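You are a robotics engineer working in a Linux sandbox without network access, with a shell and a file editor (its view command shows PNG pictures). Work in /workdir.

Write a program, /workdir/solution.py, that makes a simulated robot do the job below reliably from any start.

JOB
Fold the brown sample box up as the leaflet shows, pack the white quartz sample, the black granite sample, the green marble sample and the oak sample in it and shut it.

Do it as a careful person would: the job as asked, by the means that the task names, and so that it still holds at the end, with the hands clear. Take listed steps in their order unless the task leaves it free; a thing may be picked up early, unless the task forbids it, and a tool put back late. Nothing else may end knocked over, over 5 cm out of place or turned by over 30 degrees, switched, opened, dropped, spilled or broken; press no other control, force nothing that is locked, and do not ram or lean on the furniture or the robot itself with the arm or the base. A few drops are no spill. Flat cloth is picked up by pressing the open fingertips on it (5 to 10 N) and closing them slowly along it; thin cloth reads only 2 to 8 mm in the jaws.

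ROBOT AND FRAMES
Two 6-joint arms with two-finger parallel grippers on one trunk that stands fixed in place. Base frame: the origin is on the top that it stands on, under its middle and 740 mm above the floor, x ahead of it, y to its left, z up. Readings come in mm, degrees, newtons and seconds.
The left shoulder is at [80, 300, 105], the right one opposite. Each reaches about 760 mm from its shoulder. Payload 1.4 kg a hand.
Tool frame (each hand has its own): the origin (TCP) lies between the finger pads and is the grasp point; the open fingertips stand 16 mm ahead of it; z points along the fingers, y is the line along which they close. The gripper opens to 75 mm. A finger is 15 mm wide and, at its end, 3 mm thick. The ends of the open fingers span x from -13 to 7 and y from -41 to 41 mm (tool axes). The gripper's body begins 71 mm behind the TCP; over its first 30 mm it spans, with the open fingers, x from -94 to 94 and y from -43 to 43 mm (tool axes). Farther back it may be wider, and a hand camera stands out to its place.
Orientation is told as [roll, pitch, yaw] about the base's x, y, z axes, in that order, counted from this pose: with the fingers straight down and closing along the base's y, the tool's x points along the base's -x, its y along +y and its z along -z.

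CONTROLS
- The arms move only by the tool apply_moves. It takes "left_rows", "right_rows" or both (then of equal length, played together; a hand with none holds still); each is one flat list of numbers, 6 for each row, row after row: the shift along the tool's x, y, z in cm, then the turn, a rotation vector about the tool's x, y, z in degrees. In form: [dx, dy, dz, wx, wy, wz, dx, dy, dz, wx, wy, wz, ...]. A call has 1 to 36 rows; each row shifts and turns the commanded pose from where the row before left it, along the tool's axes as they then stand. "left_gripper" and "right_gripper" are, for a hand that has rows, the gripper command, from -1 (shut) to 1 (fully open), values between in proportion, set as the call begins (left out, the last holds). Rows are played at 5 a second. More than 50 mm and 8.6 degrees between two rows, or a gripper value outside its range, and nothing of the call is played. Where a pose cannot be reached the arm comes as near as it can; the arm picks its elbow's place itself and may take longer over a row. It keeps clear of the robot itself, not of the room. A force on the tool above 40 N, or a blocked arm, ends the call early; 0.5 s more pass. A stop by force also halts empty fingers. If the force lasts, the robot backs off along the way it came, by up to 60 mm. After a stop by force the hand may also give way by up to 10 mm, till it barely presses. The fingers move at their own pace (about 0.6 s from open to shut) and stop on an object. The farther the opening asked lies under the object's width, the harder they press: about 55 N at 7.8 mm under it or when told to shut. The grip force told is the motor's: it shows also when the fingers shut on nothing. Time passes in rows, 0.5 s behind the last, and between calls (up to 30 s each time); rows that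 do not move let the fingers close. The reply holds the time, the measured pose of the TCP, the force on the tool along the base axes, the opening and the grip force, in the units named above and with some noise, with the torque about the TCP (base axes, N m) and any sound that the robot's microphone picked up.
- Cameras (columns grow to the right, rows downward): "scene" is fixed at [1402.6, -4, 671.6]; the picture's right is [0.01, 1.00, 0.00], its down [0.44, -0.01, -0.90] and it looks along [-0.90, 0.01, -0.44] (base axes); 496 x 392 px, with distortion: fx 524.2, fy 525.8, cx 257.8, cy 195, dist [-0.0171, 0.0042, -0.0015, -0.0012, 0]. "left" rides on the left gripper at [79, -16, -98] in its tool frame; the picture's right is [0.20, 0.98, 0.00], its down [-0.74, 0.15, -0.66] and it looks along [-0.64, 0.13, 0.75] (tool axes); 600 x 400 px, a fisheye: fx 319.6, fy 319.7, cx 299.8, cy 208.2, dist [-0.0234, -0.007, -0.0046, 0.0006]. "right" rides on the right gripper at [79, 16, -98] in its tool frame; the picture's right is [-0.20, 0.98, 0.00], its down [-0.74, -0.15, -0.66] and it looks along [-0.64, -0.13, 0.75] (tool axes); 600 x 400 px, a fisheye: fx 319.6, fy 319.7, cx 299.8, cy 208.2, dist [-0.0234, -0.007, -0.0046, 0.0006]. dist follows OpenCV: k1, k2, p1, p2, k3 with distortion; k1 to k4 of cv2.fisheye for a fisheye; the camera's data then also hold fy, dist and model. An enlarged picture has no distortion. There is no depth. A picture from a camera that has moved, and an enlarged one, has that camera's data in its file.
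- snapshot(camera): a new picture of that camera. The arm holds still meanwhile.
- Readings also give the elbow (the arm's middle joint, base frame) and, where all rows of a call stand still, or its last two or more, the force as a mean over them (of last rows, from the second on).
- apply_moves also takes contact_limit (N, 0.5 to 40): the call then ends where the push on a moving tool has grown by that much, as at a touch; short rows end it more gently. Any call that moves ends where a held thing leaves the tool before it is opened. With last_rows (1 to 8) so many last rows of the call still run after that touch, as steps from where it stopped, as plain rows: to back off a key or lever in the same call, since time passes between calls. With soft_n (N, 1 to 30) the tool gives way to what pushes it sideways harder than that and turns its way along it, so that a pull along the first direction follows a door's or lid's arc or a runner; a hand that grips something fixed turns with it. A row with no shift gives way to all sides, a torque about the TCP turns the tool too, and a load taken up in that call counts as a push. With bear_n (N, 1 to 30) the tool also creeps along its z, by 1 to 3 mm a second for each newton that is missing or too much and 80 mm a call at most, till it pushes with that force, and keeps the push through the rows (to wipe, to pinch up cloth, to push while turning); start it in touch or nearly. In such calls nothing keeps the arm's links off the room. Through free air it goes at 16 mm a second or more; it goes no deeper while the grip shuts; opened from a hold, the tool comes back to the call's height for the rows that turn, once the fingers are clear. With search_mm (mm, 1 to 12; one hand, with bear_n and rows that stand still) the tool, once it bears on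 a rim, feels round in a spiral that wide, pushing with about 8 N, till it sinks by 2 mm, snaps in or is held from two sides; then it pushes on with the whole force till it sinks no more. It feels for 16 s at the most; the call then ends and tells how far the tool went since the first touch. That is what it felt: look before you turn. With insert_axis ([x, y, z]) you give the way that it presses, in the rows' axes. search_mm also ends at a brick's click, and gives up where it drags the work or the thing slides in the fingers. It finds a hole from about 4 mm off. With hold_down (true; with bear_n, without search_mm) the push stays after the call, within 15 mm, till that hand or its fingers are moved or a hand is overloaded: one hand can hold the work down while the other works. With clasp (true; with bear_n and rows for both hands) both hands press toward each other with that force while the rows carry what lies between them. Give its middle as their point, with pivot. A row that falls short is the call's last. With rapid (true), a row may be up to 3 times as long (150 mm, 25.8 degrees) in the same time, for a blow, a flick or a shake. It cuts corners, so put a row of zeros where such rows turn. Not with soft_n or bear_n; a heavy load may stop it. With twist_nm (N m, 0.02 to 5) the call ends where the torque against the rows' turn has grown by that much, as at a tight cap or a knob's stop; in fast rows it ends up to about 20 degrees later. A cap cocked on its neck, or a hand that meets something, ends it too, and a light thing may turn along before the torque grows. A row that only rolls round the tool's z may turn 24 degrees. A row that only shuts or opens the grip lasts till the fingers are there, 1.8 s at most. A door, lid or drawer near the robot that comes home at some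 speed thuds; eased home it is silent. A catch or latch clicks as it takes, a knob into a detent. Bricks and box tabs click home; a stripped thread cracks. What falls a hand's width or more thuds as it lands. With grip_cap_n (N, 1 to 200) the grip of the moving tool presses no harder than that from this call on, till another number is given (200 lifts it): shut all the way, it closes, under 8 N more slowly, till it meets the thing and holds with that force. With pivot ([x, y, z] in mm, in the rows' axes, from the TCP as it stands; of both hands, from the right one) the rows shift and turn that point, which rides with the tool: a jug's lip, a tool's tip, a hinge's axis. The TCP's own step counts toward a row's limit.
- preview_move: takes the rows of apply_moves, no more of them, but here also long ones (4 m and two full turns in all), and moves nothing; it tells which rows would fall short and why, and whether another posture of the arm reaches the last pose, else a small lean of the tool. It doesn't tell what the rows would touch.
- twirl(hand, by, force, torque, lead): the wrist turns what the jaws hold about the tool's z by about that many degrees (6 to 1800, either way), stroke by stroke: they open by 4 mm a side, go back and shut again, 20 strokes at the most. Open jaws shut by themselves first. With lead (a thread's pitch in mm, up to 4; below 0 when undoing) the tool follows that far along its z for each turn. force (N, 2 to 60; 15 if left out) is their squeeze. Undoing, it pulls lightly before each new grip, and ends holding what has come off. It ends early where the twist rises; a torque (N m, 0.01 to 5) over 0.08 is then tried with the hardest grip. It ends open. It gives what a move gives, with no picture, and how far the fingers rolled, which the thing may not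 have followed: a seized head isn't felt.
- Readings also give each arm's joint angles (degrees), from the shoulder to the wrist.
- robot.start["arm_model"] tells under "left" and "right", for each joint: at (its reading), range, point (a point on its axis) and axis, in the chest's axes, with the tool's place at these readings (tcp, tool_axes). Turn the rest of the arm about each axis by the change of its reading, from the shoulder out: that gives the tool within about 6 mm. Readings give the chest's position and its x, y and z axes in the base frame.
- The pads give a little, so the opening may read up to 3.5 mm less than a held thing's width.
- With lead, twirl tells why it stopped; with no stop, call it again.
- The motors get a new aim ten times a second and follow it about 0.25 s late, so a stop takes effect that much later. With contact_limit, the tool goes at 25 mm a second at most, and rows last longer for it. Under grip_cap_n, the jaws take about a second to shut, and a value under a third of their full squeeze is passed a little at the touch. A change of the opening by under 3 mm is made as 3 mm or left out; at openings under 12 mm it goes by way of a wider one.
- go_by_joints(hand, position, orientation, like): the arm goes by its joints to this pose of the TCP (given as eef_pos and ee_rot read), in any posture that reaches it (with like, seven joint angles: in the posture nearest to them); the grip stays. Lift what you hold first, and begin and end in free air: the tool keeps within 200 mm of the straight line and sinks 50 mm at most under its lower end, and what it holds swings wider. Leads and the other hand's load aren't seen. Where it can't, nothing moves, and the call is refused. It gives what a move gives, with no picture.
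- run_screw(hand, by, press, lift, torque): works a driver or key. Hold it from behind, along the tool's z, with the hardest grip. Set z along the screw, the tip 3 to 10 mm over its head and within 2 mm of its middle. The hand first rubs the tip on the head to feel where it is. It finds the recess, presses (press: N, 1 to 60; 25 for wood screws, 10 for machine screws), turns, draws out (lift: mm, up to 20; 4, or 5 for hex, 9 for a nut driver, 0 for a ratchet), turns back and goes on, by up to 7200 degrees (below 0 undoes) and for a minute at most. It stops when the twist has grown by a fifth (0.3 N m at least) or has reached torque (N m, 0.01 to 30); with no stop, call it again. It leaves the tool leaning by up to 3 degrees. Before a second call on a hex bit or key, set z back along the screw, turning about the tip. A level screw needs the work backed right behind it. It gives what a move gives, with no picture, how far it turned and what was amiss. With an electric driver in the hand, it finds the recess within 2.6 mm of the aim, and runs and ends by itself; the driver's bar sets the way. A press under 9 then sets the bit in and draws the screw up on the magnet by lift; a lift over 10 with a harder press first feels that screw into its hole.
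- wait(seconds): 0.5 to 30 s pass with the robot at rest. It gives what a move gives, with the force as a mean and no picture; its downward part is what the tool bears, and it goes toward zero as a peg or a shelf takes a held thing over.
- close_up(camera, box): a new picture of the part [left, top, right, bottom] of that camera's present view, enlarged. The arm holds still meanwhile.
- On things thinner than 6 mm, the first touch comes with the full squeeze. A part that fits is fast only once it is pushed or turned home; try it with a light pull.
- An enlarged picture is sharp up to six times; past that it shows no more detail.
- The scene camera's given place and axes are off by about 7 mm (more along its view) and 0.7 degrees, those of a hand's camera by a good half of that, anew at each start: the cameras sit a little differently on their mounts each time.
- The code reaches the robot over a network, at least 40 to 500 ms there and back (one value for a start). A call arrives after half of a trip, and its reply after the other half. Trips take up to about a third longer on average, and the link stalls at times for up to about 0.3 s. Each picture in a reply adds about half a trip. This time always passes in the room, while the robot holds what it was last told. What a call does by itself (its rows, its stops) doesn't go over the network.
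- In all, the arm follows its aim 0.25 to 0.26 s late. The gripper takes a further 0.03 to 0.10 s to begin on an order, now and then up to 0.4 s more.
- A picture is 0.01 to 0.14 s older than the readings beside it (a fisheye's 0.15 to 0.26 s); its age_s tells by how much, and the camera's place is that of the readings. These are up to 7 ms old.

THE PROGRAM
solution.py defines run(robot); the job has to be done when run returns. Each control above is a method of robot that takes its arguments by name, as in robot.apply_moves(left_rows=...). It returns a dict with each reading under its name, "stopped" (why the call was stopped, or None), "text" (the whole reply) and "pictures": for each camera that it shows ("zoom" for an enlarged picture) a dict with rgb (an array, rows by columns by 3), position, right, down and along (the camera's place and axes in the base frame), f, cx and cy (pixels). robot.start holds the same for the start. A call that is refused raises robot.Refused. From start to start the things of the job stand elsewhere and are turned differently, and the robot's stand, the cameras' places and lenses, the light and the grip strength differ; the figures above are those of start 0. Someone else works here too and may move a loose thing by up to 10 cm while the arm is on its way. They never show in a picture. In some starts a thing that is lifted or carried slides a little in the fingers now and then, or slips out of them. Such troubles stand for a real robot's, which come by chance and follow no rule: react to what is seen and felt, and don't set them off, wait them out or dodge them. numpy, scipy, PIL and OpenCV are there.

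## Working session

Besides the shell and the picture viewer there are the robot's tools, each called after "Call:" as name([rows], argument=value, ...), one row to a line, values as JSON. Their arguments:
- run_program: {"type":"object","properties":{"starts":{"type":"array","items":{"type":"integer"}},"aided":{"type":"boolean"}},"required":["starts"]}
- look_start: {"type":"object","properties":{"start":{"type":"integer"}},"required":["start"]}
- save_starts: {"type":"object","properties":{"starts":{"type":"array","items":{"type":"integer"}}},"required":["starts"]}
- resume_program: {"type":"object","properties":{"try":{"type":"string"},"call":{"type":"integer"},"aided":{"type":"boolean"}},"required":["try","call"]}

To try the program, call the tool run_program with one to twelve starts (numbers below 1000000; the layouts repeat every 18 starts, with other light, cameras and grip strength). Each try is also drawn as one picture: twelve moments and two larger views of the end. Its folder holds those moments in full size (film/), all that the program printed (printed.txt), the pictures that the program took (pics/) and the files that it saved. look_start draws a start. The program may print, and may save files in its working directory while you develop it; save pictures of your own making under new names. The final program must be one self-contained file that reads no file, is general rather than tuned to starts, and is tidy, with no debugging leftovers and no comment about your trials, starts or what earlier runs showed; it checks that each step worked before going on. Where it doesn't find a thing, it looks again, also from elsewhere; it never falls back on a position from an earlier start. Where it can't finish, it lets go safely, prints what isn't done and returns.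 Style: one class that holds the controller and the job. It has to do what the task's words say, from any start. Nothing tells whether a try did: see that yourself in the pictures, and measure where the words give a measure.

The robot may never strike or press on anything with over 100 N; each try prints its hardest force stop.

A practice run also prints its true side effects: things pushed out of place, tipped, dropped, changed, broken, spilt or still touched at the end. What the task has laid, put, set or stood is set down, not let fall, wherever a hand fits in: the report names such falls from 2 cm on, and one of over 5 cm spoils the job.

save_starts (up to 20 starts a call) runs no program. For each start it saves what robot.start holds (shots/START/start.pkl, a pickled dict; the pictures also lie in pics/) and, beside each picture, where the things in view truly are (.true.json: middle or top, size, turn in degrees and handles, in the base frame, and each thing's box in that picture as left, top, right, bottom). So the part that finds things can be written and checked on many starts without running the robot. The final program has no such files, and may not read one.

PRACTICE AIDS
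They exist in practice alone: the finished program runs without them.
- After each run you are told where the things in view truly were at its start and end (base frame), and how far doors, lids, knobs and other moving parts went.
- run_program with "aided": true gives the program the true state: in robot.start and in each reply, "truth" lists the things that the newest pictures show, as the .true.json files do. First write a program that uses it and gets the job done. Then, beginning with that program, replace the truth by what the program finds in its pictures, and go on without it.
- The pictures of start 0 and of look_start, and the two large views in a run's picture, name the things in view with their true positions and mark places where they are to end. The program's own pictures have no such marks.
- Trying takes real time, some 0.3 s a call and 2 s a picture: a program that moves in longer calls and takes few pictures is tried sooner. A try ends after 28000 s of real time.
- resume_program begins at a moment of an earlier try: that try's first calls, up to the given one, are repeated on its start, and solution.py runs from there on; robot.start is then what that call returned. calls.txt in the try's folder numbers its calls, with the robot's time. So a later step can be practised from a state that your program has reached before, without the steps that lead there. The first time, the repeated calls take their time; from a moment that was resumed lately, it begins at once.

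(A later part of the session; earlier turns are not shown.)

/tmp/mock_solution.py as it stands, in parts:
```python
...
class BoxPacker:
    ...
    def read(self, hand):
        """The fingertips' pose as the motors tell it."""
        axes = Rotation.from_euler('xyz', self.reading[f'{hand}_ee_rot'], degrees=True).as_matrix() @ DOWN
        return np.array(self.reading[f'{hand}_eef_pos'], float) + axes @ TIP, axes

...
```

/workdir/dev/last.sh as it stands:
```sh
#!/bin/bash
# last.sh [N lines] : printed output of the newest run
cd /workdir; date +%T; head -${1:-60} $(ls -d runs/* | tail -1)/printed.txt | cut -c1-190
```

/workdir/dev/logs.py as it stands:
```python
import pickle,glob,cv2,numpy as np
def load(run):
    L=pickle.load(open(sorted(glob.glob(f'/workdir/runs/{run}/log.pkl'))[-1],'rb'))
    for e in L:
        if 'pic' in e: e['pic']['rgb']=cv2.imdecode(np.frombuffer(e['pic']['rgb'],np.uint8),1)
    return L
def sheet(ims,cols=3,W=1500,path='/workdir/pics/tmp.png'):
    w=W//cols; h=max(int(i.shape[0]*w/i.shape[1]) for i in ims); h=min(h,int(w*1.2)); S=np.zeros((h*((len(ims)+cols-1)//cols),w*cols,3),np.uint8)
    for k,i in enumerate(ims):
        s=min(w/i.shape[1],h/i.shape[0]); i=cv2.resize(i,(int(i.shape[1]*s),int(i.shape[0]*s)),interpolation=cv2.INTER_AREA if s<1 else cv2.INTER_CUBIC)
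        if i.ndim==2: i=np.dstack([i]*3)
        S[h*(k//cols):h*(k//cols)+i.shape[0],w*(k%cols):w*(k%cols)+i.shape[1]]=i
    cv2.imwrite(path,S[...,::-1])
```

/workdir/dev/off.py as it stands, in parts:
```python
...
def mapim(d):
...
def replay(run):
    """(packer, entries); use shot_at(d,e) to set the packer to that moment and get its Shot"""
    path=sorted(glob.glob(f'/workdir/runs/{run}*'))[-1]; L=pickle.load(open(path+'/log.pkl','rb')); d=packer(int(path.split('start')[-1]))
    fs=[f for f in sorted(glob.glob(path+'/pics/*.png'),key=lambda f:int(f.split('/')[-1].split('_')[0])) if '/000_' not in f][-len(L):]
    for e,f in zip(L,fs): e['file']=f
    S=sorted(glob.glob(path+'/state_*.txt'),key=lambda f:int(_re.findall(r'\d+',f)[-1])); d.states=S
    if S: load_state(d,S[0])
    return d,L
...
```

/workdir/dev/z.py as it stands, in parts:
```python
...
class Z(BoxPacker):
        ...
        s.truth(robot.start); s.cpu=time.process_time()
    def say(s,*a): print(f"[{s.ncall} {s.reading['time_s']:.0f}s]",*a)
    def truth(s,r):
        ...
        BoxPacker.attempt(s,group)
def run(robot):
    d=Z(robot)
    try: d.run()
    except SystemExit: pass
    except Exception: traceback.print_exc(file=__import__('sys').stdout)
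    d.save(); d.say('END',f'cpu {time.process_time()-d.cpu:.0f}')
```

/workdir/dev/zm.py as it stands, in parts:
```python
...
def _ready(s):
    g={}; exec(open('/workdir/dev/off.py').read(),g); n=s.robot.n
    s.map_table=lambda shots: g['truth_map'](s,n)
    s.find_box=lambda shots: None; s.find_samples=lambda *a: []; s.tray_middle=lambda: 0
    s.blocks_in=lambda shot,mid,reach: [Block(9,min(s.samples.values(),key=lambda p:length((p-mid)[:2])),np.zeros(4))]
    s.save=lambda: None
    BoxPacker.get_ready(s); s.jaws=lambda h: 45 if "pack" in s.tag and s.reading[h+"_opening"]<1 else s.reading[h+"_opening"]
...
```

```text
[35 82s] DO pack the white quartz sample  left (180, 24) room 40 
[37 89s] blocks 10 white e-0,-5 [9,0,0,0]
[43 99s] track at 263,-139,134 err 1,-2,0 s0.55/339 l0.42/200
[50 107s] track at 263,-141,134 err 2,-2,0 s0.54/338 l0.47/256
[50 107s] measure True 2 s0.54/338 l0.47/256
[50 107s] inspect at 263,-141,134 err 2,-2,0 s0.54/338 l0.47/256
[50 107s] STEP pack the black granite sample 1 cpu 31
[50 107s] DO pack the black granite sample  left (180, 24) room 40 
[52 114s] blocks 12 black e2,-3 [0,9,0,0]
[53 114s] blocks 12 black e2,-3 [0,9,0,0]
[59 128s] track at 263,-141,134 err 2,-1,0 s0.53/333 l0.39/245
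[66 137s] track at 263,-141,134 err 2,-1,0 s0.54/338 l0.45/275
[66 137s] measure True 2 s0.54/338 l0.45/275
[66 137s] inspect at 263,-141,134 err 2,-1,0 s0.54/338 l0.45/275
[66 137s] STEP pack the green marble sample 1 cpu 37
[66 137s] DO pack the green marble sample  left (180, 24) room 40 
[68 142s] blocks 11 green e4,1 [3,0,9,0]
[74 151s] track at 263,-141,134 err 2,-1,0 s0.52/327 l0.39/195
[81 160s] track at 263,-141,134 err 2,-1,0 s0.53/339 l0.45/251
[81 160s] measure True 2 s0.53/339 l0.46/251
[81 160s] inspect at 263,-141,134 err 2,-1,0 s0.53/339 l0.46/251
[81 160s] STEP pack the oak sample 1 cpu 41
[81 160s] DO pack the oak sample  left (180, 24) room 40 
[83 165s] blocks 14 oak s e-0,5 [0,0,0,8]
[85 169s] blocks 13 oak s e-0,-3 [0,0,0,9]
[87 174s] blocks 14 oak s e-0,5 [0,0,0,9]
[93 185s] track at 263,-141,134 err 2,-1,0 s0.52/329 l0.38/219
[100 194s] track at 263,-141,134 err 2,-1,0 s0.53/339 l0.44/275
[100 194s] measure True 2 s0.53/339 l0.44/275
[100 194s] inspect at 263,-141,134 err 2,-1,0 s0.53/339 l0.44/275
[101 200s] END cpu 48

start 22: the program ran to its end; ended at 186 s after 95 calls; force stops 0; side effects: none; picture: runs/080_start22/film.png
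truly, at the start (base frame, mm): brown sample box middle [270.0, -59.0, 2.0], turned 39.0 degrees; white quartz sample middle [480.0, 184.0, 14.0], turned -15.0 degrees; brown sample box inside top [269.0, -58.0, 3.0], turned 39.0 degrees; black granite sample middle [541.0, 75.0, 14.0], turned -15.0 degrees; green marble sample middle [559.0, 169.0, 14.0], turned -7.0 degrees; oak sample middle [463.0, 89.0, 14.0], turned -14.0 degrees; brown sample box inner wall middle [367.0, -180.0, 2.0], turned to 0.0 degrees (shut 90.0, open 0.0); brown sample box wall top middle [350.0, -159.0, 2.0], turned to -0.0 degrees (shut 90.0, open 0.0); brown sample box left front ear middle [255.0, -202.0, 2.0], turned to -0.0 degrees (shut 90.0, open 0.0); brown sample box front wall middle [333.0, -137.0, 2.0], turned to -0.0 degrees (shut 90.0, open 0.0); blue sample tray middle [511.0, 129.0, 6.0], turned -11.0 degrees; brown sample box right front ear middle [412.0, -76.0, 2.0], turned to -0.0 degrees (shut 90.0, open 0.0); brown sample box right lid wing middle [215.0, 153.0, 2.0], turned to 0.0 degrees (shut 90.0, open 0.0); brown sample box right back ear middle [285.0, 82.0, 2.0], turned to 0.0 degrees (shut 90.0, open 0.0); folded teal t-shirt middle [437.0, 255.0, -149.0], turned 44.0 degrees; white laundry tray middle [438.0, 255.0, -157.0], turned 45.0 degrees
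truly, at the end (base frame, mm): brown sample box middle [270.0, -59.0, 2.0], turned 39.0 degrees; white quartz sample middle [226.0, -54.0, 13.0], turned -51.0 degrees; brown sample box inside top [269.0, -58.0, 3.0], turned 39.0 degrees; black granite sample middle [272.0, -19.0, 13.0], turned -52.0 degrees; green marble sample middle [258.0, -100.0, 13.0], turned -51.0 degrees; oak sample middle [310.0, -65.0, 13.0], turned 39.0 degrees; red t-shirt middle [184.0, 496.0, 34.0], its own corners (two of the hem, then the upper outer ends) [[221.0, 501.0, 1.0], [173.0, 468.0, 1.0], [140.0, 406.0, 1.0], [189.0, 562.0, 1.0]], the middle of its top edge [157.0, 474.0, 60.0], 17% lying open; brown sample box left front ear middle [255.0, -202.0, 2.0], turned to 0.1 degrees (shut 90.0, open 0.0); brown sample box right lid wing middle [215.0, 153.0, 2.0], turned to 0.0 degrees (shut 90.0, open 0.0); brown sample box inner wall middle [367.0, -180.0, 2.0], turned to -0.0 degrees (shut 90.0, open 0.0); brown sample box wall top middle [350.0, -159.0, 2.0], turned to -0.0 degrees (shut 90.0, open 0.0); brown sample box front wall middle [333.0, -138.0, 2.0], turned to 0.1 degrees (shut 90.0, open 0.0); brown sample box left side middle [191.0, -122.0, 2.0], turned to 0.1 degrees (shut 90.0, open 0.0); brown sample box lid flap middle [90.0, 165.0, 2.0], turned to -0.0 degrees (shut 90.0, open 0.0); brown sample box right back ear middle [285.0, 82.0, 2.0], turned to 0.0 degrees (shut 90.0, open 0.0); brown sample box lid middle [147.0, 94.0, 2.0], turned to -0.0 degrees (shut 90.0, open 0.0)
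truly, parts that move: brown sample box inner wall turns from 90 (shut) to 0 (open) degrees: 0 at the start, 0 to 0 on the way, -0 at the end; brown sample box wall top turns from 90 (shut) to 0 (open) degrees: -0 at the start, -0 to -0 on the way, -0 at the end; brown sample box left front ear turns from 90 (shut) to 0 (open) degrees: -0 at the start, -0 to 0.1 on the way, 0.1 at the end; brown sample box front wall turns from 90 (shut) to 0 (open) degrees: -0 at the start, -0 to 0.1 on the way, 0.1 at the end; brown sample box right front ear turns from 90 (shut) to 0 (open) degrees: -0 at the start, -0 to -0 on the way, 0 at the end; brown sample box right lid wing turns from 90 (shut) to 0 (open) degrees: 0 at the start, 0 to 0 on the way, 0 at the end; brown sample box right back ear turns from 90 (shut) to 0 (open) degrees: 0 at the start, 0 to 0 on the way, 0 at the end; brown sample box left side turns from 90 (shut) to 0 (open) degrees: -0 at the start, -0 to 0.1 on the way, 0.1 at the end
[27 64s] blocks 12 oak s e9,4 [0,0,0,9] | 11 black e9,0 [0,7,0,0] | 7 green e11,2 [6,0,6,0] | 6 white e10,3 [10,0,0,-0]
[29 72s] blocks 13 oak s e5,8 [0,0,0,9] | 10 black e5,8 [8,-0,1,0] | 7 green e3,8 [3,0,4,0] | 7 white e6,7 [10,0,0,0]
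[29 72s] found at 270,-59,39 err 7,1,-0 l0.16/251 l0.18/213 r0.21/255 r0.16/152 s0.34/307
[29 72s] mount [-1.7 -0.7  2.4] [ 1.  -4.1  0.6] offs [ 1.6  0.6 -0.1  0.3 -0.5 -0.6] [ 0.3  0.3 -0.3 -1.3  0.4 -1.4] [ 1.1 -0.1  0.2  0.3  0.  -0.1]
[29 72s] white quartz 486,191,75 e6,7 black granite 550,75,78 e9,0 green marble 562,177,84 e3,8 oak 468,97,75 e5,8
[29 72s] STEP pack the white quartz sample 1 cpu 25
[29 72s] DO pack the white quartz sample  left (0, -12) room 40 
[31 76s] blocks 13 white e-0,7 [10,0,0,0]
[37 84s] track at 270,-59,39 err 6,0,-0 s0.53/309 l0.38/281
[44 94s] track at 270,-59,39 err 6,1,-0 s0.54/309 l0.42/270
[44 94s] measure True 2 s0.54/309 l0.42/270
[44 94s] inspect at 270,-59,39 err 6,0,-0 s0.54/309 l0.42/270
[44 94s] STEP pack the black granite sample 1 cpu 30
[44 94s] DO pack the black granite sample  left (270, 12) room 40 
[46 99s] blocks 11 black e5,14 [0,7,0,0]
[48 101s] blocks 11 black e5,14 [0,9,1,0]
[54 110s] track at 270,-59,39 err 6,0,-0 s0.54/309 l0.35/165
[61 121s] track at 270,-59,39 err 6,1,-0 s0.52/309 r0.43/285
[61 121s] measure True 2 s0.52/309 r0.44/284
[61 121s] inspect at 270,-59,39 err 7,1,-0 s0.52/309 r0.44/284
[61 121s] STEP pack the green marble sample 1 cpu 36
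[61 121s] DO pack the green marble sample  left (270, 12) room 40 
[63 128s] blocks 12 green e1,12 [6,0,7,0]
[69 137s] track at 270,-59,39 err 6,0,-0 s0.52/307 l0.37/137
[76 149s] track at 270,-59,39 err 6,0,-0 s0.52/309 r0.43/293
[76 149s] measure True 2 s0.52/309 r0.43/293
[76 149s] inspect at 270,-59,39 err 6,0,-0 s0.52/309 r0.43/293
[76 149s] STEP pack the oak sample 1 cpu 41
[76 149s] DO pack the oak sample  left (270, 24) room 40 
[78 156s] blocks 14 oak s e5,8 [0,0,0,10]
[79 156s] blocks 14 oak s e3,8 [0,0,0,10]
[81 159s] blocks 14 oak s e3,8 [-0,-0,0,10]
[87 168s] track at 270,-59,39 err 6,0,-0 s0.52/309 l0.30/153
[94 179s] track at 270,-59,39 err 6,0,-0 s0.51/309 r0.43/295
[94 179s] measure True 2 s0.51/309 r0.43/295
[94 179s] inspect at 270,-59,39 err 6,0,-0 s0.51/309 r0.43/295
[95 186s] END cpu 48

start 23: the program ran to its end; ended at 130 s after 43 calls; force stops 0; side effects: none; picture: runs/080_start23/film.png
truly, at the start (base frame, mm): brown sample box middle [244.0, 43.0, 2.0], turned -115.0 degrees; white quartz sample middle [189.0, -234.0, 14.0], turned 24.0 degrees; black granite sample middle [305.0, -282.0, 14.0], turned 24.0 degrees; green marble sample middle [260.0, -197.0, 14.0], turned 32.0 degrees; oak sample middle [234.0, -319.0, 14.0], turned 25.0 degrees; box leaflet middle [354.0, 428.0, 133.0], turned -85.0 degrees; blue sample tray middle [247.0, -258.0, 6.0], turned 28.0 degrees; brown sample box right lid wing middle [386.0, -124.0, 2.0], turned to 0.0 degrees (shut 90.0, open 0.0); brown sample box right back ear middle [292.0, -91.0, 2.0], turned to 0.0 degrees (shut 90.0, open 0.0); brown sample box lid flap middle [504.0, -79.0, 2.0], turned to 0.0 degrees (shut 90.0, open 0.0); brown sample box lid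 middle [422.0, -41.0, 2.0], turned to 0.0 degrees (shut 90.0, open 0.0); red t-shirt middle [670.0, -331.0, 34.0], its own corners (two of the hem, then the upper outer ends) [[648.0, -361.0, 1.0], [659.0, -303.0, 1.0], [638.0, -237.0, 1.0], [714.0, -381.0, 1.0]], the middle of its top edge [674.0, -296.0, 60.0], 17% lying open; brown sample box left front ear middle [194.0, 177.0, 2.0], turned to -0.0 degrees (shut 90.0, open 0.0); brown sample box back wall middle [335.0, 0.0, 2.0], turned to -0.0 degrees (shut 90.0, open 0.0); brown sample box right side middle [201.0, -48.0, 2.0], turned to -0.0 degrees (shut 90.0, open 0.0); brown sample box left side middle [287.0, 134.0, 2.0], turned to -0.0 degrees (shut 90.0, open 0.0)
truly, at the end (base frame, mm): brown sample box middle [244.0, 43.0, 2.0], turned -115.0 degrees; white quartz sample middle [189.0, -234.0, 14.0], turned 24.0 degrees; black granite sample middle [305.0, -282.0, 14.0], turned 24.0 degrees; green marble sample middle [260.0, -197.0, 14.0], turned 32.0 degrees; oak sample middle [234.0, -319.0, 14.0], turned 25.0 degrees; box leaflet middle [354.0, 428.0, 133.0], turned -85.0 degrees; blue sample tray middle [247.0, -258.0, 6.0], turned 28.0 degrees; brown sample box left front ear middle [194.0, 177.0, 2.0], turned to -0.0 degrees (shut 90.0, open 0.0); brown sample box left side middle [287.0, 134.0, 2.0], turned to -0.0 degrees (shut 90.0, open 0.0); brown sample box right lid wing middle [386.0, -124.0, 2.0], turned to 0.0 degrees (shut 90.0, open 0.0); brown sample box right back ear middle [292.0, -91.0, 2.0], turned to 0.0 degrees (shut 90.0, open 0.0); brown sample box left back ear middle [377.0, 91.0, 2.0], turned to 0.0 degrees (shut 90.0, open 0.0); brown sample box wall top middle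 [128.0, 97.0, 2.0], turned to -0.0 degrees (shut 90.0, open 0.0); brown sample box inner wall middle [104.0, 109.0, 2.0], turned to 0.0 degrees (shut 90.0, open 0.0); brown sample box front wall middle [153.0, 86.0, 2.0], turned to -0.0 degrees (shut 90.0, open 0.0); brown sample box right side middle [201.0, -48.0, 2.0], turned to -0.0 degrees (shut 90.0, open 0.0)
truly, parts that move: brown sample box right lid wing turns from 90 (shut) to 0 (open) degrees: 0 at the start, 0 to 0 on the way, 0 at the end; brown sample box right back ear turns from 90 (shut) to 0 (open) degrees: 0 at the start, 0 to 0 on the way, 0 at the end; brown sample box lid flap turns from 90 (shut) to 0 (open) degrees: 0 at the start, 0 to 0 on the way, 0 at the end; brown sample box lid turns from 90 (shut) to 0 (open) degrees: 0 at the start, 0 to 0 on the way, 0 at the end; brown sample box left front ear turns from 90 (shut) to 0 (open) degrees: -0 at the start, -0 to -0 on the way, -0 at the end; brown sample box back wall turns from 90 (shut) to 0 (open) degrees: -0 at the start, -0 to -0 on the way, -0 at the end; brown sample box right side turns from 90 (shut) to 0 (open) degrees: -0 at the start, -0 to -0 on the way, -0 at the end; brown sample box left side turns from 90 (shut) to 0 (open) degrees: -0 at the start, -0 to -0 on the way, -0 at the end
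[28 74s] blocks 4 white e-174,193 [1,6,0,0]
[30 82s] blocks 7 white e-220,231 [0,7,0,0] | 4 white e-212,297 [7,-0,0,0]
[32 86s] blocks 4 white e-172,205 [0,10,0,0]
[36 103s] blocks 4 white e-217,351 [10,0,0,0]
[40 121s] blocks 4 white e-224,221 [0,8,0,0]
Not done: could not find the box and the samples or go on from there, since a sample is not to be seen.
[43 130s] END cpu 28

start 26: the program ran to its end; ended at 233 s after 99 calls; force stops 0; side effects: none; picture: runs/080_start26/film.png
truly, at the start (base frame, mm): brown sample box middle [280.0, -238.0, 2.0], turned 28.0 degrees; white quartz sample middle [465.0, 1.0, 14.0], turned 139.0 degrees; brown sample box inside top [279.0, -236.0, 3.0], turned 28.0 degrees; black granite sample middle [460.0, 126.0, 14.0], turned 139.0 degrees; green marble sample middle [402.0, 50.0, 14.0], turned 147.0 degrees; oak sample middle [524.0, 77.0, 14.0], turned 140.0 degrees; brown sample box right front ear middle [416.0, -282.0, 2.0], turned to -0.0 degrees (shut 90.0, open 0.0); brown sample box front wall middle [326.0, -327.0, 2.0], turned to -0.0 degrees (shut 90.0, open 0.0); brown sample box wall top middle [339.0, -351.0, 2.0], turned to -0.0 degrees (shut 90.0, open 0.0); brown sample box inner wall middle [352.0, -375.0, 2.0], turned to 0.0 degrees (shut 90.0, open 0.0); brown sample box right side middle [369.0, -191.0, 2.0], turned to -0.0 degrees (shut 90.0, open 0.0); brown sample box left front ear middle [238.0, -375.0, 2.0], turned to -0.0 degrees (shut 90.0, open 0.0); brown sample box left side middle [191.0, -284.0, 2.0], turned to -0.0 degrees (shut 90.0, open 0.0); brown sample box right back ear middle [323.0, -103.0, 2.0], turned to 0.0 degrees (shut 90.0, open 0.0); brown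 sample box back wall middle [233.0, -148.0, 2.0], turned to -0.0 degrees (shut 90.0, open 0.0); red t-shirt middle [184.0, 425.0, 34.0], its own corners (two of the hem, then the upper outer ends) [[221.0, 431.0, 1.0], [173.0, 397.0, 1.0], [140.0, 336.0, 1.0], [189.0, 491.0, 1.0]], the middle of its top edge [157.0, 403.0, 60.0], 17% lying open
truly, at the end (base frame, mm): brown sample box middle [280.0, -238.0, 2.0], turned 28.0 degrees; white quartz sample middle [239.0, -231.0, 13.0], turned -154.0 degrees; brown sample box inside top [279.0, -236.0, 3.0], turned 28.0 degrees; black granite sample middle [292.0, -197.0, 13.0], turned 28.0 degrees; green marble sample middle [265.0, -279.0, 13.0], turned -155.0 degrees; oak sample middle [315.0, -242.0, 13.0], turned 28.0 degrees; red t-shirt middle [184.0, 425.0, 34.0], its own corners (two of the hem, then the upper outer ends) [[221.0, 431.0, 1.0], [173.0, 397.0, 1.0], [140.0, 336.0, 1.0], [189.0, 491.0, 1.0]], the middle of its top edge [157.0, 403.0, 60.0], 17% lying open; brown sample box left front ear middle [238.0, -375.0, 2.0], turned to 0.0 degrees (shut 90.0, open 0.0); brown sample box wall top middle [339.0, -352.0, 2.0], turned to -0.0 degrees (shut 90.0, open 0.0); brown sample box inner wall middle [352.0, -375.0, 2.0], turned to -0.0 degrees (shut 90.0, open 0.0); brown sample box front wall middle [326.0, -327.0, 2.0], turned to 0.1 degrees (shut 90.0, open 0.0); brown sample box left side middle [191.0, -284.0, 2.0], turned to 0.0 degrees (shut 90.0, open 0.0); brown sample box right front ear middle [416.0, -282.0, 2.0], turned to 0.0 degrees (shut 90.0, open 0.0); brown sample box right side middle [369.0, -191.0, 2.0], turned to 0.0 degrees (shut 90.0, open 0.0); brown sample box left back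 ear middle [145.0, -195.0, 2.0], turned to 0.0 degrees (shut 90.0, open 0.0); brown sample box back wall middle [233.0, -148.0, 2.0], turned to 0.0 degrees (shut 90.0, open 0.0)
truly, parts that move: brown sample box right front ear turns from 90 (shut) to 0 (open) degrees: -0 at the start, -0 to -0 on the way, 0 at the end; brown sample box front wall turns from 90 (shut) to 0 (open) degrees: -0 at the start, -0 to 0.1 on the way, 0.1 at the end; brown sample box wall top turns from 90 (shut) to 0 (open) degrees: -0 at the start, -0 to -0 on the way, -0 at the end; brown sample box inner wall turns from 90 (shut) to 0 (open) degrees: 0 at the start, 0 to 0 on the way, -0 at the end; brown sample box right side turns from 90 (shut) to 0 (open) degrees: -0 at the start, -0 to -0 on the way, 0 at the end; brown sample box left front ear turns from 90 (shut) to 0 (open) degrees: -0 at the start, -0 to -0 on the way, 0 at the end; brown sample box left side turns from 90 (shut) to 0 (open) degrees: -0 at the start, -0 to -0 on the way, 0 at the end; brown sample box right back ear turns from 90 (shut) to 0 (open) degrees: 0 at the start, 0 to 0.1 on the way, 0.1 at the end
,0,0] | 6 green e1,3 [5,0,8,0]
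[29 84s] blocks 9 green e3,1 [3,0,9,0] | 8 black e1,-1 [0,9,0,0] | 8 oak s e1,-2 [0,0,0,9] | 7 white e4,-0 [9,0,0,0]
[29 84s] found at 280,-238,28 err -2,-1,-0 l0.42/219 l0.42/240 r0.40/262 r0.38/137 s0.61/298
[29 84s] mount [2.4 2.7 4.8] [ 2.4  1.5 -5.9] offs [-0.4  0.6  0.3  0.6  1.7 -0.6] [-0.  -0.8  0.   0.4  0.8  0.9] [ 5.6  9.   0.1  0.3 -0.4 -0.4]
[29 84s] white quartz 465,5,51 e-0,4 black granite 461,125,42 e1,-1 green marble 405,51,57 e3,1 oak 523,81,51 e-1,4
[29 84s] STEP pack the white quartz sample 1 cpu 25
[29 84s] DO pack the white quartz sample  right (90, 24) room 24 
[31 90s] blocks 8 white e4,4 [10,0,0,0]
[37 100s] track at 280,-238,28 err -1,-1,-0 s0.59/310 r0.35/150
[44 113s] track at 280,-238,28 err 0,-1,-0 s0.61/319 r0.40/238
[44 113s] measure True 2 s0.61/319 r0.40/238
[44 113s] inspect at 280,-238,28 err 0,-1,-0 s0.61/319 r0.40/238
[44 113s] STEP pack the black granite sample 1 cpu 30
[44 113s] DO pack the black granite sample  left (270, 24) room 40 
[46 121s] blocks 12 black e-6,-1 [0,9,0,0]
[52 133s] track at 280,-238,28 err -0,1,-0 s0.61/320 l0.32/168
[59 148s] track at 280,-238,28 err -0,1,-0 s0.61/319 r0.41/238
[59 148s] measure True 2 s0.61/319 r0.41/238
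[59 148s] inspect at 280,-238,28 err -0,1,-0 s0.61/319 r0.41/238
[59 148s] STEP pack the green marble sample 1 cpu 35
[59 148s] DO pack the green marble sample  right (270, -12) room 40 
[61 156s] blocks 9 green e3,6 [2,1,8,0]
Trying to pack the green marble sample: the right hand does not reach.
[68 167s] track at 280,-238,28 err -0,1,-0 s0.61/319 r0.40/238
[68 167s] measure True 2 s0.61/319 r0.40/238
[68 167s] inspect at 280,-238,28 err -0,1,-0 s0.61/319 r0.40/238
[68 167s] STEP pack the green marble sample 1 cpu 38
[68 167s] DO pack the green marble sample  right (90, 12) room 22 
[70 173s] blocks 10 green e1,6 [4,-0,9,0]
[76 184s] track at 280,-238,28 err 1,1,-0 s0.60/302 r0.34/163
[83 196s] track at 280,-238,28 err 1,1,-0 s0.61/319 r0.41/240
[83 196s] measure True 2 s0.61/319 r0.41/240
[83 196s] inspect at 280,-238,28 err 1,1,-0 s0.61/319 r0.41/240
[83 196s] STEP pack the oak sample 1 cpu 43
[83 196s] DO pack the oak sample  right (270, 24) room 40 
[85 203s] blocks 12 oak s e5,8 [0,0,0,10]
[91 215s] track at 280,-238,28 err 1,1,-0 s0.60/318 r0.28/153
[98 227s] track at 280,-238,28 err 1,1,-0 s0.60/319 r0.39/216
[98 227s] measure True 2 s0.60/319 r0.39/216
[98 227s] inspect at 280,-238,28 err 1,1,-0 s0.60/319 r0.39/216
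[99 233s] END cpu 47

start 28: the program ran to its end; ended at 90 s after 32 calls; force stops 0; side effects: none; picture: runs/080_start28/film.png
truly, at the start (base frame, mm): brown sample box middle [245.0, -124.0, 2.0], turned 178.0 degrees; white quartz sample middle [502.0, 89.0, 14.0], turned 172.0 degrees; brown sample box inside top [245.0, -126.0, 3.0], turned 178.0 degrees; black granite sample middle [429.0, 191.0, 14.0], turned 172.0 degrees; green marble sample middle [422.0, 95.0, 14.0], turned 180.0 degrees; oak sample middle [509.0, 185.0, 14.0], turned 173.0 degrees; brown sample box left lid wing middle [327.0, -327.0, 2.0], turned to 0.0 degrees (shut 90.0, open 0.0); brown sample box left back ear middle [341.0, -228.0, 2.0], turned to 0.0 degrees (shut 90.0, open 0.0); brown sample box lid middle [237.0, -320.0, 2.0], turned to 0.0 degrees (shut 90.0, open 0.0); blue sample tray middle [465.0, 140.0, 6.0], turned 176.0 degrees; brown sample box back wall middle [241.0, -225.0, 2.0], turned to -0.0 degrees (shut 90.0, open 0.0); brown sample box left side middle [345.0, -128.0, 2.0], turned to -0.0 degrees (shut 90.0, open 0.0); brown sample box lid flap middle [233.0, -411.0, 2.0], turned to 0.0 degrees (shut 90.0, open 0.0); red t-shirt middle [184.0, 425.0, 34.0], its own corners (two of the hem, then the upper outer ends) [[221.0, 431.0, 1.0], [173.0, 397.0, 1.0], [140.0, 336.0, 1.0], [189.0, 491.0, 1.0]], the middle of its top edge [157.0, 403.0, 60.0], 17% lying open; brown sample box right lid wing middle [146.0, -320.0, 2.0], turned to 0.0 degrees (shut 90.0, open 0.0); brown sample box right back ear middle [140.0, -220.0, 2.0], turned to 0.0 degrees (shut 90.0, open 0.0)
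truly, at the end (base frame, mm): brown sample box middle [245.0, -124.0, 2.0], turned 178.0 degrees; white quartz sample middle [502.0, 89.0, 14.0], turned 172.0 degrees; brown sample box inside top [245.0, -126.0, 3.0], turned 178.0 degrees; black granite sample middle [429.0, 191.0, 14.0], turned 172.0 degrees; green marble sample middle [422.0, 95.0, 14.0], turned 180.0 degrees; oak sample middle [509.0, 185.0, 14.0], turned 173.0 degrees; red t-shirt middle [184.0, 425.0, 34.0], its own corners (two of the hem, then the upper outer ends) [[221.0, 431.0, 1.0], [173.0, 397.0, 1.0], [140.0, 336.0, 1.0], [189.0, 491.0, 1.0]], the middle of its top edge [157.0, 403.0, 60.0], 17% lying open; brown sample box lid flap middle [233.0, -411.0, 2.0], turned to 0.0 degrees (shut 90.0, open 0.0); brown sample box lid middle [237.0, -320.0, 2.0], turned to 0.0 degrees (shut 90.0, open 0.0); brown sample box left lid wing middle [327.0, -327.0, 2.0], turned to 0.0 degrees (shut 90.0, open 0.0); brown sample box right lid wing middle [146.0, -320.0, 2.0], turned to 0.0 degrees (shut 90.0, open 0.0); brown sample box back wall middle [241.0, -225.0, 2.0], turned to -0.0 degrees (shut 90.0, open 0.0); brown sample box left back ear middle [341.0, -228.0, 2.0], turned to 0.0 degrees (shut 90.0, open 0.0); brown sample box right back ear middle [140.0, -220.0, 2.0], turned to 0.0 degrees (shut 90.0, open 0.0); brown sample box left side middle [345.0, -128.0, 2.0], turned to -0.0 degrees (shut 90.0, open 0.0); brown sample box right side middle [144.0, -120.0, 2.0], turned to -0.0 degrees (shut 90.0, open 0.0)
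truly, parts that move: brown sample box left lid wing turns from 90 (shut) to 0 (open) degrees: 0 at the start, 0 to 0 on the way, 0 at the end; brown sample box left back ear turns from 90 (shut) to 0 (open) degrees: 0 at the start, 0 to 0 on the way, 0 at the end; brown sample box lid turns from 90 (shut) to 0 (open) degrees: 0 at the start, 0 to 0 on the way, 0 at the end; brown sample box back wall turns from 90 (shut) to 0 (open) degrees: -0 at the start, -0 to -0 on the way, -0 at the end; brown sample box left side turns from 90 (shut) to 0 (open) degrees: -0 at the start, -0 to -0 on the way, -0 at the end; brown sample box lid flap turns from 90 (shut) to 0 (open) degrees: 0 at the start, 0 to 0 on the way, 0 at the end; brown sample box right lid wing turns from 90 (shut) to 0 (open) degrees: 0 at the start, 0 to 0 on the way, 0 at the end; brown sample box right back ear turns from 90 (shut) to 0 (open) degrees: 0 at the start, 0 to 0 on the way, 0 at the end
[27 73s] blocks 11 green e2,-1 [4,0,9,0] | 10 black e3,-3 [0,10,0,0] | 9 white e-0,-1 [10,0,0,0] | 9 oak s e3,-3 [0,-0,0,9]
[29 81s] blocks 13 black e3,5 [0,10,0,0] | 12 oak s e3,5 [0,0,0,10] | 7 white e4,3 [9,0,0,0] | 6 green e4,11 [2,0,8,0]
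[29 81s] found at 245,-124,178 err -2,-4,-1 l0.30/229 l0.23/236 r0.30/247 r0.29/214 s0.34/235
[29 81s] mount [ 6.  -4.3 -0.2] [ 5.   2.4 -5.1] offs [-0.5  0.4  0.4 -0.6 -0.1  0.2] [-0.3 -0.2  0.5  1.2 -0.2 -1.6] [-3.6  0.5 -4.1 -0.2  0.1 -0.2]
[29 81s] white quartz 502,88,84 e-0,-1 black granite 432,196,84 e3,5 green marble 424,94,0 e2,-1 oak 512,190,84 e3,5
Not done: could not find the box and the samples or go on from there, since no hand reaches the white quartz sample.
[32 90s] END cpu 25

start 31: the program ran to its end; ended at 223 s after 94 calls; force stops 0; side effects: none; picture: runs/080_start31/film.png
truly, at the start (base frame, mm): brown sample box middle [174.0, -13.0, 2.0], turned -3.0 degrees; white quartz sample middle [231.0, -370.0, 14.0], turned 7.0 degrees; brown sample box inside top [174.0, -12.0, 3.0], turned -3.0 degrees; black granite sample middle [327.0, -448.0, 14.0], turned 7.0 degrees; green marble sample middle [309.0, -354.0, 14.0], turned 15.0 degrees; oak sample middle [249.0, -464.0, 14.0], turned 8.0 degrees; box leaflet middle [427.0, 208.0, 133.0], turned -96.0 degrees; brown sample box right lid wing middle [274.0, 182.0, 2.0], turned to 0.0 degrees (shut 90.0, open 0.0); brown sample box lid flap middle [187.0, 274.0, 2.0], turned to 0.0 degrees (shut 90.0, open 0.0); brown sample box lid middle [183.0, 183.0, 2.0], turned to 0.0 degrees (shut 90.0, open 0.0); brown sample box right back ear middle [279.0, 82.0, 2.0], turned to 0.0 degrees (shut 90.0, open 0.0); blue sample tray middle [279.0, -409.0, 6.0], turned 11.0 degrees; brown sample box left lid wing middle [93.0, 190.0, 2.0], turned to 0.0 degrees (shut 90.0, open 0.0); brown sample box back wall middle [179.0, 87.0, 2.0], turned to -0.0 degrees (shut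 90.0, open 0.0); brown sample box left back ear middle [78.0, 91.0, 2.0], turned to 0.0 degrees (shut 90.0, open 0.0); brown sample box right side middle [275.0, -18.0, 2.0], turned to -0.0 degrees (shut 90.0, open 0.0)
truly, at the end (base frame, mm): brown sample box middle [174.0, -13.0, 2.0], turned -3.0 degrees; white quartz sample middle [148.0, 22.0, 13.0], turned 175.0 degrees; brown sample box inside top [174.0, -12.0, 3.0], turned -3.0 degrees; black granite sample middle [206.0, 17.0, 13.0], turned 177.0 degrees; green marble sample middle [142.0, -39.0, 13.0], turned 179.0 degrees; oak sample middle [205.0, -39.0, 13.0], turned 87.0 degrees; blue sample tray middle [279.0, -409.0, 6.0], turned 11.0 degrees; brown sample box lid flap middle [187.0, 274.0, 2.0], turned to -0.0 degrees (shut 90.0, open 0.0); box leaflet middle [427.0, 208.0, 133.0], turned -96.0 degrees; brown sample box right lid wing middle [274.0, 182.0, 2.0], turned to -0.0 degrees (shut 90.0, open 0.0); brown sample box lid middle [183.0, 183.0, 2.0], turned to -0.0 degrees (shut 90.0, open 0.0); brown sample box inner wall middle [167.0, -168.0, 2.0], turned to -0.0 degrees (shut 90.0, open 0.0); brown sample box left lid wing middle [93.0, 190.0, 2.0], turned to 0.0 degrees (shut 90.0, open 0.0); brown sample box wall top middle [168.0, -141.0, 2.0], turned to -0.0 degrees (shut 90.0, open 0.0); brown sample box right front ear middle [270.0, -120.0, 2.0], turned to 0.0 degrees (shut 90.0, open 0.0); brown sample box front wall middle [170.0, -114.0, 2.0], turned to 0.0 degrees (shut 90.0, open 0.0)
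truly, parts that move: brown sample box right lid wing turns from 90 (shut) to 0 (open) degrees: 0 at the start, 0 to 0 on the way, -0 at the end; brown sample box lid flap turns from 90 (shut) to 0 (open) degrees: 0 at the start, 0 to 0 on the way, -0 at the end; brown sample box lid turns from 90 (shut) to 0 (open) degrees: 0 at the start, 0 to 0 on the way, -0 at the end; brown sample box right back ear turns from 90 (shut) to 0 (open) degrees: 0 at the start, 0 to 0 on the way, 0 at the end; brown sample box left lid wing turns from 90 (shut) to 0 (open) degrees: 0 at the start, 0 to 0 on the way, 0 at the end; brown sample box back wall turns from 90 (shut) to 0 (open) degrees: -0 at the start, -0 to -0 on the way, 0 at the end; brown sample box left back ear turns from 90 (shut) to 0 (open) degrees: 0 at the start, 0 to 0 on the way, 0 at the end; brown sample box right side turns from 90 (shut) to 0 (open) degrees: -0 at the start, -0 to -0 on the way, 0 at the end
[23 61s] blocks 14 black e-3,-13 [0,10,0,0] | 12 white e-5,-11 [10,0,0,0] | 9 green e-7,-13 [9,-0,4,0] | 7 oak s e-3,-9 [0,0,0,8]
[25 69s] blocks 11 oak s e-3,-7 [0,0,0,10] | 11 white e-3,-9 [10,-0,0,0] | 10 black e-3,-9 [0,5,0,0] | 8 green e-3,-11 [3,-0,0,0] | 5 black e11,43 [8,-0,0,0] | 4 oak s e-11,39 [5,0,0,-0]
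[25 69s] found at 174,-13,-3 err -3,1,0 r0.16/201 r0.17/179 s0.21/244
[25 69s] mount [-2.4  1.6  9. ] [ 2.1 -0.5  1.7] offs [0. 0. 0. 0. 0. 0.] [ 0.8  1.1  0.4 -0.1 -2.3 -1.9] [ 1.4 -1.6  0.8 -0.1 -0.2  0. ]
[25 69s] white quartz 226,-381,6 e-5,-11 black granite 324,-461,6 e-3,-13 green marble 302,-367,12 e-7,-13 oak 246,-471,9 e-3,-7
[25 69s] STEP pack the white quartz sample 1 cpu 22
[25 69s] DO pack the white quartz sample  right (90, 0) room 40 
[27 76s] blocks 10 white e-9,-7 [10,0,0,0]
[29 81s] blocks 11 white e-5,-3 [10,0,0,0]
[35 94s] track at 174,-13,-3 err -1,-2,0 s0.47/210 r0.29/128
[42 105s] track at 174,-13,-3 err -2,-2,0 s0.48/210 r0.36/242
[42 105s] measure True 2 s0.48/211 r0.36/242
[42 105s] inspect at 174,-13,-3 err -2,-2,0 s0.48/211 r0.36/242
[42 105s] STEP pack the black granite sample 1 cpu 27
[42 105s] DO pack the black granite sample  right (90, 0) room 40 
[44 112s] blocks 13 black e-11,-11 [0,10,0,0]
[46 117s] blocks 13 black e-7,-7 [0,10,0,0]
[52 131s] track at 174,-13,-3 err -2,-2,0 s0.48/212 r0.29/141
[59 142s] track at 174,-13,-3 err -2,-2,0 s0.48/212 r0.36/242
[59 142s] measure True 2 s0.48/212 r0.36/242
[59 142s] inspect at 174,-13,-3 err -2,-2,0 s0.48/212 r0.36/242
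[59 142s] STEP pack the green marble sample 1 cpu 32
[59 142s] DO pack the green marble sample  right (90, 0) room 40 
[61 148s] blocks 11 green e-3,-13 [5,0,8,0]
[63 156s] blocks 11 green e-5,-7 [4,0,8,0]
[69 168s] track at 174,-13,-3 err -2,-3,0 s0.47/208 r0.32/145
[76 180s] track at 174,-13,-3 err -2,-3,0 s0.48/212 r0.36/242
[76 180s] measure True 2 s0.48/212 r0.36/242
[76 180s] inspect at 174,-13,-3 err -2,-3,0 s0.48/212 r0.36/242
[76 180s] STEP pack the oak sample 1 cpu 37
[76 180s] DO pack the oak sample  right (90, 0) room 40 
[78 187s] blocks 14 oak s e-9,-5 [0,0,0,10]
[80 192s] blocks 13 oak s e-11,-11 [0,0,0,10]
[86 202s] track at 174,-13,-3 err -2,-3,0 s0.48/211 r0.35/169
[93 214s] track at 174,-13,-3 err -2,-3,0 s0.48/211 r0.35/241
[93 214s] measure True 2 s0.48/211 r0.35/245
[93 214s] inspect at 174,-13,-3 err -2,-3,0 s0.48/211 r0.35/245
[94 222s] END cpu 43

start 35: the program ran to its end; ended at 265 s after 114 calls; force stops 0; side effects: none; picture: runs/080_start35/film.png
truly, at the start (base frame, mm): brown sample box middle [259.0, -203.0, 2.0], turned 173.0 degrees; white quartz sample middle [432.0, 87.0, 14.0], turned 105.0 degrees; brown sample box inside top [259.0, -205.0, 3.0], turned 173.0 degrees; black granite sample middle [497.0, 194.0, 14.0], turned 105.0 degrees; green marble sample middle [406.0, 163.0, 14.0], turned 113.0 degrees; oak sample middle [523.0, 118.0, 14.0], turned 106.0 degrees; brown sample box left back ear middle [347.0, -315.0, 2.0], turned to 0.0 degrees (shut 90.0, open 0.0); brown sample box left side middle [359.0, -215.0, 2.0], turned to -0.0 degrees (shut 90.0, open 0.0); brown sample box left lid wing middle [324.0, -412.0, 2.0], turned to 0.0 degrees (shut 90.0, open 0.0); brown sample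 box back wall middle [247.0, -303.0, 2.0], turned to -0.0 degrees (shut 90.0, open 0.0); blue sample tray middle [465.0, 140.0, 6.0], turned 109.0 degrees; brown sample box left front ear middle [371.0, -113.0, 2.0], turned to -0.0 degrees (shut 90.0, open 0.0); brown sample box lid middle [235.0, -398.0, 2.0], turned to 0.0 degrees (shut 90.0, open 0.0); red t-shirt middle [184.0, 425.0, 34.0], its own corners (two of the hem, then the upper outer ends) [[221.0, 431.0, 1.0], [173.0, 397.0, 1.0], [140.0, 336.0, 1.0], [189.0, 491.0, 1.0]], the middle of its top edge [157.0, 403.0, 60.0], 17% lying open; brown sample box front wall middle [271.0, -103.0, 2.0], turned to -0.0 degrees (shut 90.0, open 0.0); brown sample box right back ear middle [147.0, -290.0, 2.0], turned to 0.0 degrees (shut 90.0, open 0.0)
truly, at the end (base frame, mm): brown sample box middle [286.0, -136.0, 2.0], turned 172.0 degrees; white quartz sample middle [310.0, -178.0, 13.0], turned 171.0 degrees; brown sample box inside top [286.0, -138.0, 3.0], turned 172.0 degrees; black granite sample middle [250.0, -163.0, 13.0], turned -11.0 degrees; green marble sample middle [318.0, -115.0, 13.0], turned 82.0 degrees; oak sample middle [259.0, -106.0, 13.0], turned -9.0 degrees; red t-shirt middle [184.0, 425.0, 34.0], its own corners (two of the hem, then the upper outer ends) [[221.0, 431.0, 1.0], [173.0, 397.0, 1.0], [140.0, 336.0, 1.0], [189.0, 491.0, 1.0]], the middle of its top edge [157.0, 403.0, 60.0], 17% lying open; brown sample box lid flap middle [245.0, -421.0, 2.0], turned to 0.0 degrees (shut 90.0, open 0.0); brown sample box lid middle [258.0, -331.0, 2.0], turned to -0.1 degrees (shut 90.0, open 0.0); brown sample box left lid wing middle [347.0, -347.0, 2.0], turned to 0.0 degrees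 (shut 90.0, open 0.0); brown sample box right lid wing middle [168.0, -320.0, 2.0], turned to 0.0 degrees (shut 90.0, open 0.0); brown sample box back wall middle [272.0, -236.0, 2.0], turned to 0.1 degrees (shut 90.0, open 0.0); brown sample box left back ear middle [371.0, -250.0, 2.0], turned to 0.3 degrees (shut 90.0, open 0.0); brown sample box right back ear middle [172.0, -221.0, 2.0], turned to 0.2 degrees (shut 90.0, open 0.0); brown sample box left side middle [386.0, -151.0, 2.0], turned to 0.2 degrees (shut 90.0, open 0.0); brown sample box right side middle [187.0, -122.0, 2.0], turned to 0.1 degrees (shut 90.0, open 0.0)
truly, parts that move: brown sample box left back ear turns from 90 (shut) to 0 (open) degrees: 0 at the start, 0 to 0.3 on the way, 0.3 at the end; brown sample box left side turns from 90 (shut) to 0 (open) degrees: -0 at the start, -0 to 0.2 on the way, 0.2 at the end; brown sample box left lid wing turns from 90 (shut) to 0 (open) degrees: 0 at the start, 0 to 0 on the way, 0 at the end; brown sample box back wall turns from 90 (shut) to 0 (open) degrees: -0 at the start, -0 to 0.1 on the way, 0.1 at the end; brown sample box left front ear turns from 90 (shut) to 0 (open) degrees: -0 at the start, -0 to -0 on the way, 0 at the end; brown sample box lid turns from 90 (shut) to 0 (open) degrees: 0 at the start, -0.1 to 0 on the way, -0.1 at the end; brown sample box front wall turns from 90 (shut) to 0 (open) degrees: -0 at the start, -0 to -0 on the way, 0 at the end; brown sample box right back ear turns from 90 (shut) to 0 (open) degrees: 0 at the start, 0 to 0.2 on the way, 0.2 at the end
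29 77s] STEP pack the white quartz sample 1 cpu 24
[29 77s] goal 280,-140,173 12 0s
[29 77s] DO move the box 280,-140,173 left (0, 45, -90) room 40 
[32 85s] track at 259,-203,173 err -6,-7,0 s0.48/338 l0.36/185
[39 99s] track at 286,-136,172 err -5,-7,-0 s0.48/331 l0.37/226
[39 99s] measure True 2 s0.48/331 l0.37/226
[39 99s] inspect at 286,-136,172 err -5,-7,-0 s0.48/331 l0.37/226
[39 99s] DO pack the white quartz sample  right (270, 12) room 40 
[41 108s] blocks 9 white e3,4 [10,0,0,0]
Trying to pack the white quartz sample: there is no free way for the hands.
[47 121s] track at 286,-136,172 err -4,-7,-0 s0.48/332 l0.40/280
[47 121s] measure True 2 s0.48/332 l0.40/280
[47 121s] inspect at 286,-136,172 err -3,-7,-0 s0.48/332 l0.40/280
[47 121s] STEP pack the white quartz sample 1 cpu 32
[47 121s] DO pack the white quartz sample  right (270, 24) room 38 
[49 129s] blocks 8 white e-3,4 [10,0,0,0]
[51 135s] blocks 9 white e1,4 [10,-0,0,0]
[57 145s] track at 286,-136,172 err -2,-6,-0 s0.46/328 r0.32/168
[64 158s] track at 286,-136,172 err -2,-6,-0 s0.47/332 l0.39/279
[64 158s] measure True 2 s0.47/332 l0.39/279
[64 158s] inspect at 286,-136,172 err -2,-6,-0 s0.47/332 l0.39/279
[64 158s] STEP pack the black granite sample 1 cpu 38
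[64 158s] DO pack the black granite sample  left (90, 24) room 40 
[66 164s] blocks 12 black e-2,-5 [0,9,0,0]
[72 176s] track at 286,-136,172 err -3,-6,-0 s0.46/327 l0.35/147
[79 188s] track at 286,-136,172 err -3,-6,-0 s0.47/332 l0.38/276
[79 188s] measure True 2 s0.47/332 l0.38/276
[79 188s] inspect at 286,-136,172 err -3,-6,-0 s0.47/332 l0.38/276
[79 188s] STEP pack the green marble sample 1 cpu 43
[79 188s] DO pack the green marble sample  left (90, 24) room 40 
[81 194s] blocks 8 green e-3,-6 [4,0,0,0]
[83 200s] blocks 10 green e-1,0 [4,0,1,0]
[85 205s] blocks 6 green e-3,-8 [3,0,0,0]
[91 216s] track at 286,-136,172 err -3,-6,-0 s0.47/332 l0.33/164
[98 228s] track at 286,-136,172 err -3,-6,-0 s0.47/332 l0.37/276
[98 228s] measure True 2 s0.47/332 l0.37/275
[98 228s] inspect at 286,-136,172 err -3,-6,-0 s0.47/332 l0.37/275
[98 228s] STEP pack the oak sample 1 cpu 49
[98 228s] DO pack the oak sample  left (90, 12) room 40 
[100 234s] blocks 14 oak s e-4,-5 [0,0,0,8]
[106 246s] track at 286,-136,172 err -3,-6,-0 s0.47/332 l0.31/163
[113 258s] track at 286,-136,172 err -3,-6,-0 s0.47/332 l0.38/279
[113 258s] measure True 2 s0.47/332 l0.38/278
[113 258s] inspect at 286,-136,172 err -3,-6,-0 s0.47/332 l0.38/278
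[114 264s] END cpu 54
```

```bash
cd /workdir; python3 - <<'EOF'
p='dev/z.py'; t=open(p).read()
t=t.replace("""    def say(s,*a): print(f"[{s.ncall} {s.reading['time_s']:.0f}s]",*a)""","""    def say(s,*a): print(f"[{s.ncall} {s.reading['time_s']:.0f}s]",*a)""")
t=t.replace("""def run(robot):
    d=Z(robot)""","""def run(robot):
    import sys; out=sys.stdout
    if not MOCK: sys.stdout=open('log.txt','w',buffering=1)
    d=Z(robot)""")
t+="""    sys.stdout=out; print('END',dict(d.tries) if len(str(d.tries))<90 else [(k,v) for k,v in d.tries.items() if v>1],d.tag)
"""
open(p,'w').write(t)
EOF
sed -i 's/printed.txt/log.txt/' dev/last.sh
cat /tmp/mock_5,13.txt /tmp/mock_2.txt | grep -E "start|Trying|Not done|END|Error|move the|array" | cut -c1-400
cat > /tmp/t4.py <<'EOF'
exec(open('/workdir/dev/off.py').read())
ims=[]
for r in sorted(glob.glob('/workdir/runs/080*')):
    d,L=replay(r.split('/')[-1]); d.TT=_truth(int(r.split('start')[-1])%18); im=np.ascontiguousarray(mapim(d)[60:440,60:600]); cv2.putText(im,r[-2:],(5,25),0,.9,(0,0,0),2); ims.append(im)
sheet(ims,3,1620)
EOF
OMP_NUM_THREADS=1 python3 /tmp/t4.py
```

```text
--- start 5
[40 93s] DO move the box 280,0,-90 right (0, -1, 25) room 25 
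[52 116s] DO move the box 300,-20,-80 left (0, -1, 12) room 11 
[119 289s] DO move the box 400,20,-70 left (180, 1, 12) room 40 
Trying to fold the left back ear in: no hand can move the box.
Trying to fold the left back ear in: no hand can move the box.
[145 331s] END cpu 53
--- start 13
[16 31s] DO move the box 160,-60,-3 left (170, 315, -90) room 35 
[50 116s] DO move the box 240,-140,100 left (0, 1, 12) room 21 
Trying to fold the left back ear in: there is no room for it.
Trying to fold the left back ear in: there is no room for it.
[115 260s] END cpu 41
--- start 2
[40 92s] DO move the box 200,-80,110 right (180, -1, 0) room 40 
[52 116s] DO move the box 160,-40,80 right (180, -1, 0) room 30 
[103 235s] DO move the box 280,-60,70 right (0, 1, 0) room 33 
[130 301s] DO move the box 160,-120,30 left (0, 1, 25) room 39 
[157 359s] DO move the box 240,-80,-160 right (0, 1, 0) room 24 
[169 388s] DO move the box 260,-60,-150 right (180, -1, 0) room 40 
[290 659s] DO move the box 200,120,-180 left (-90, 1, 0) room 40 
[482 1111s] END cpu 149
```

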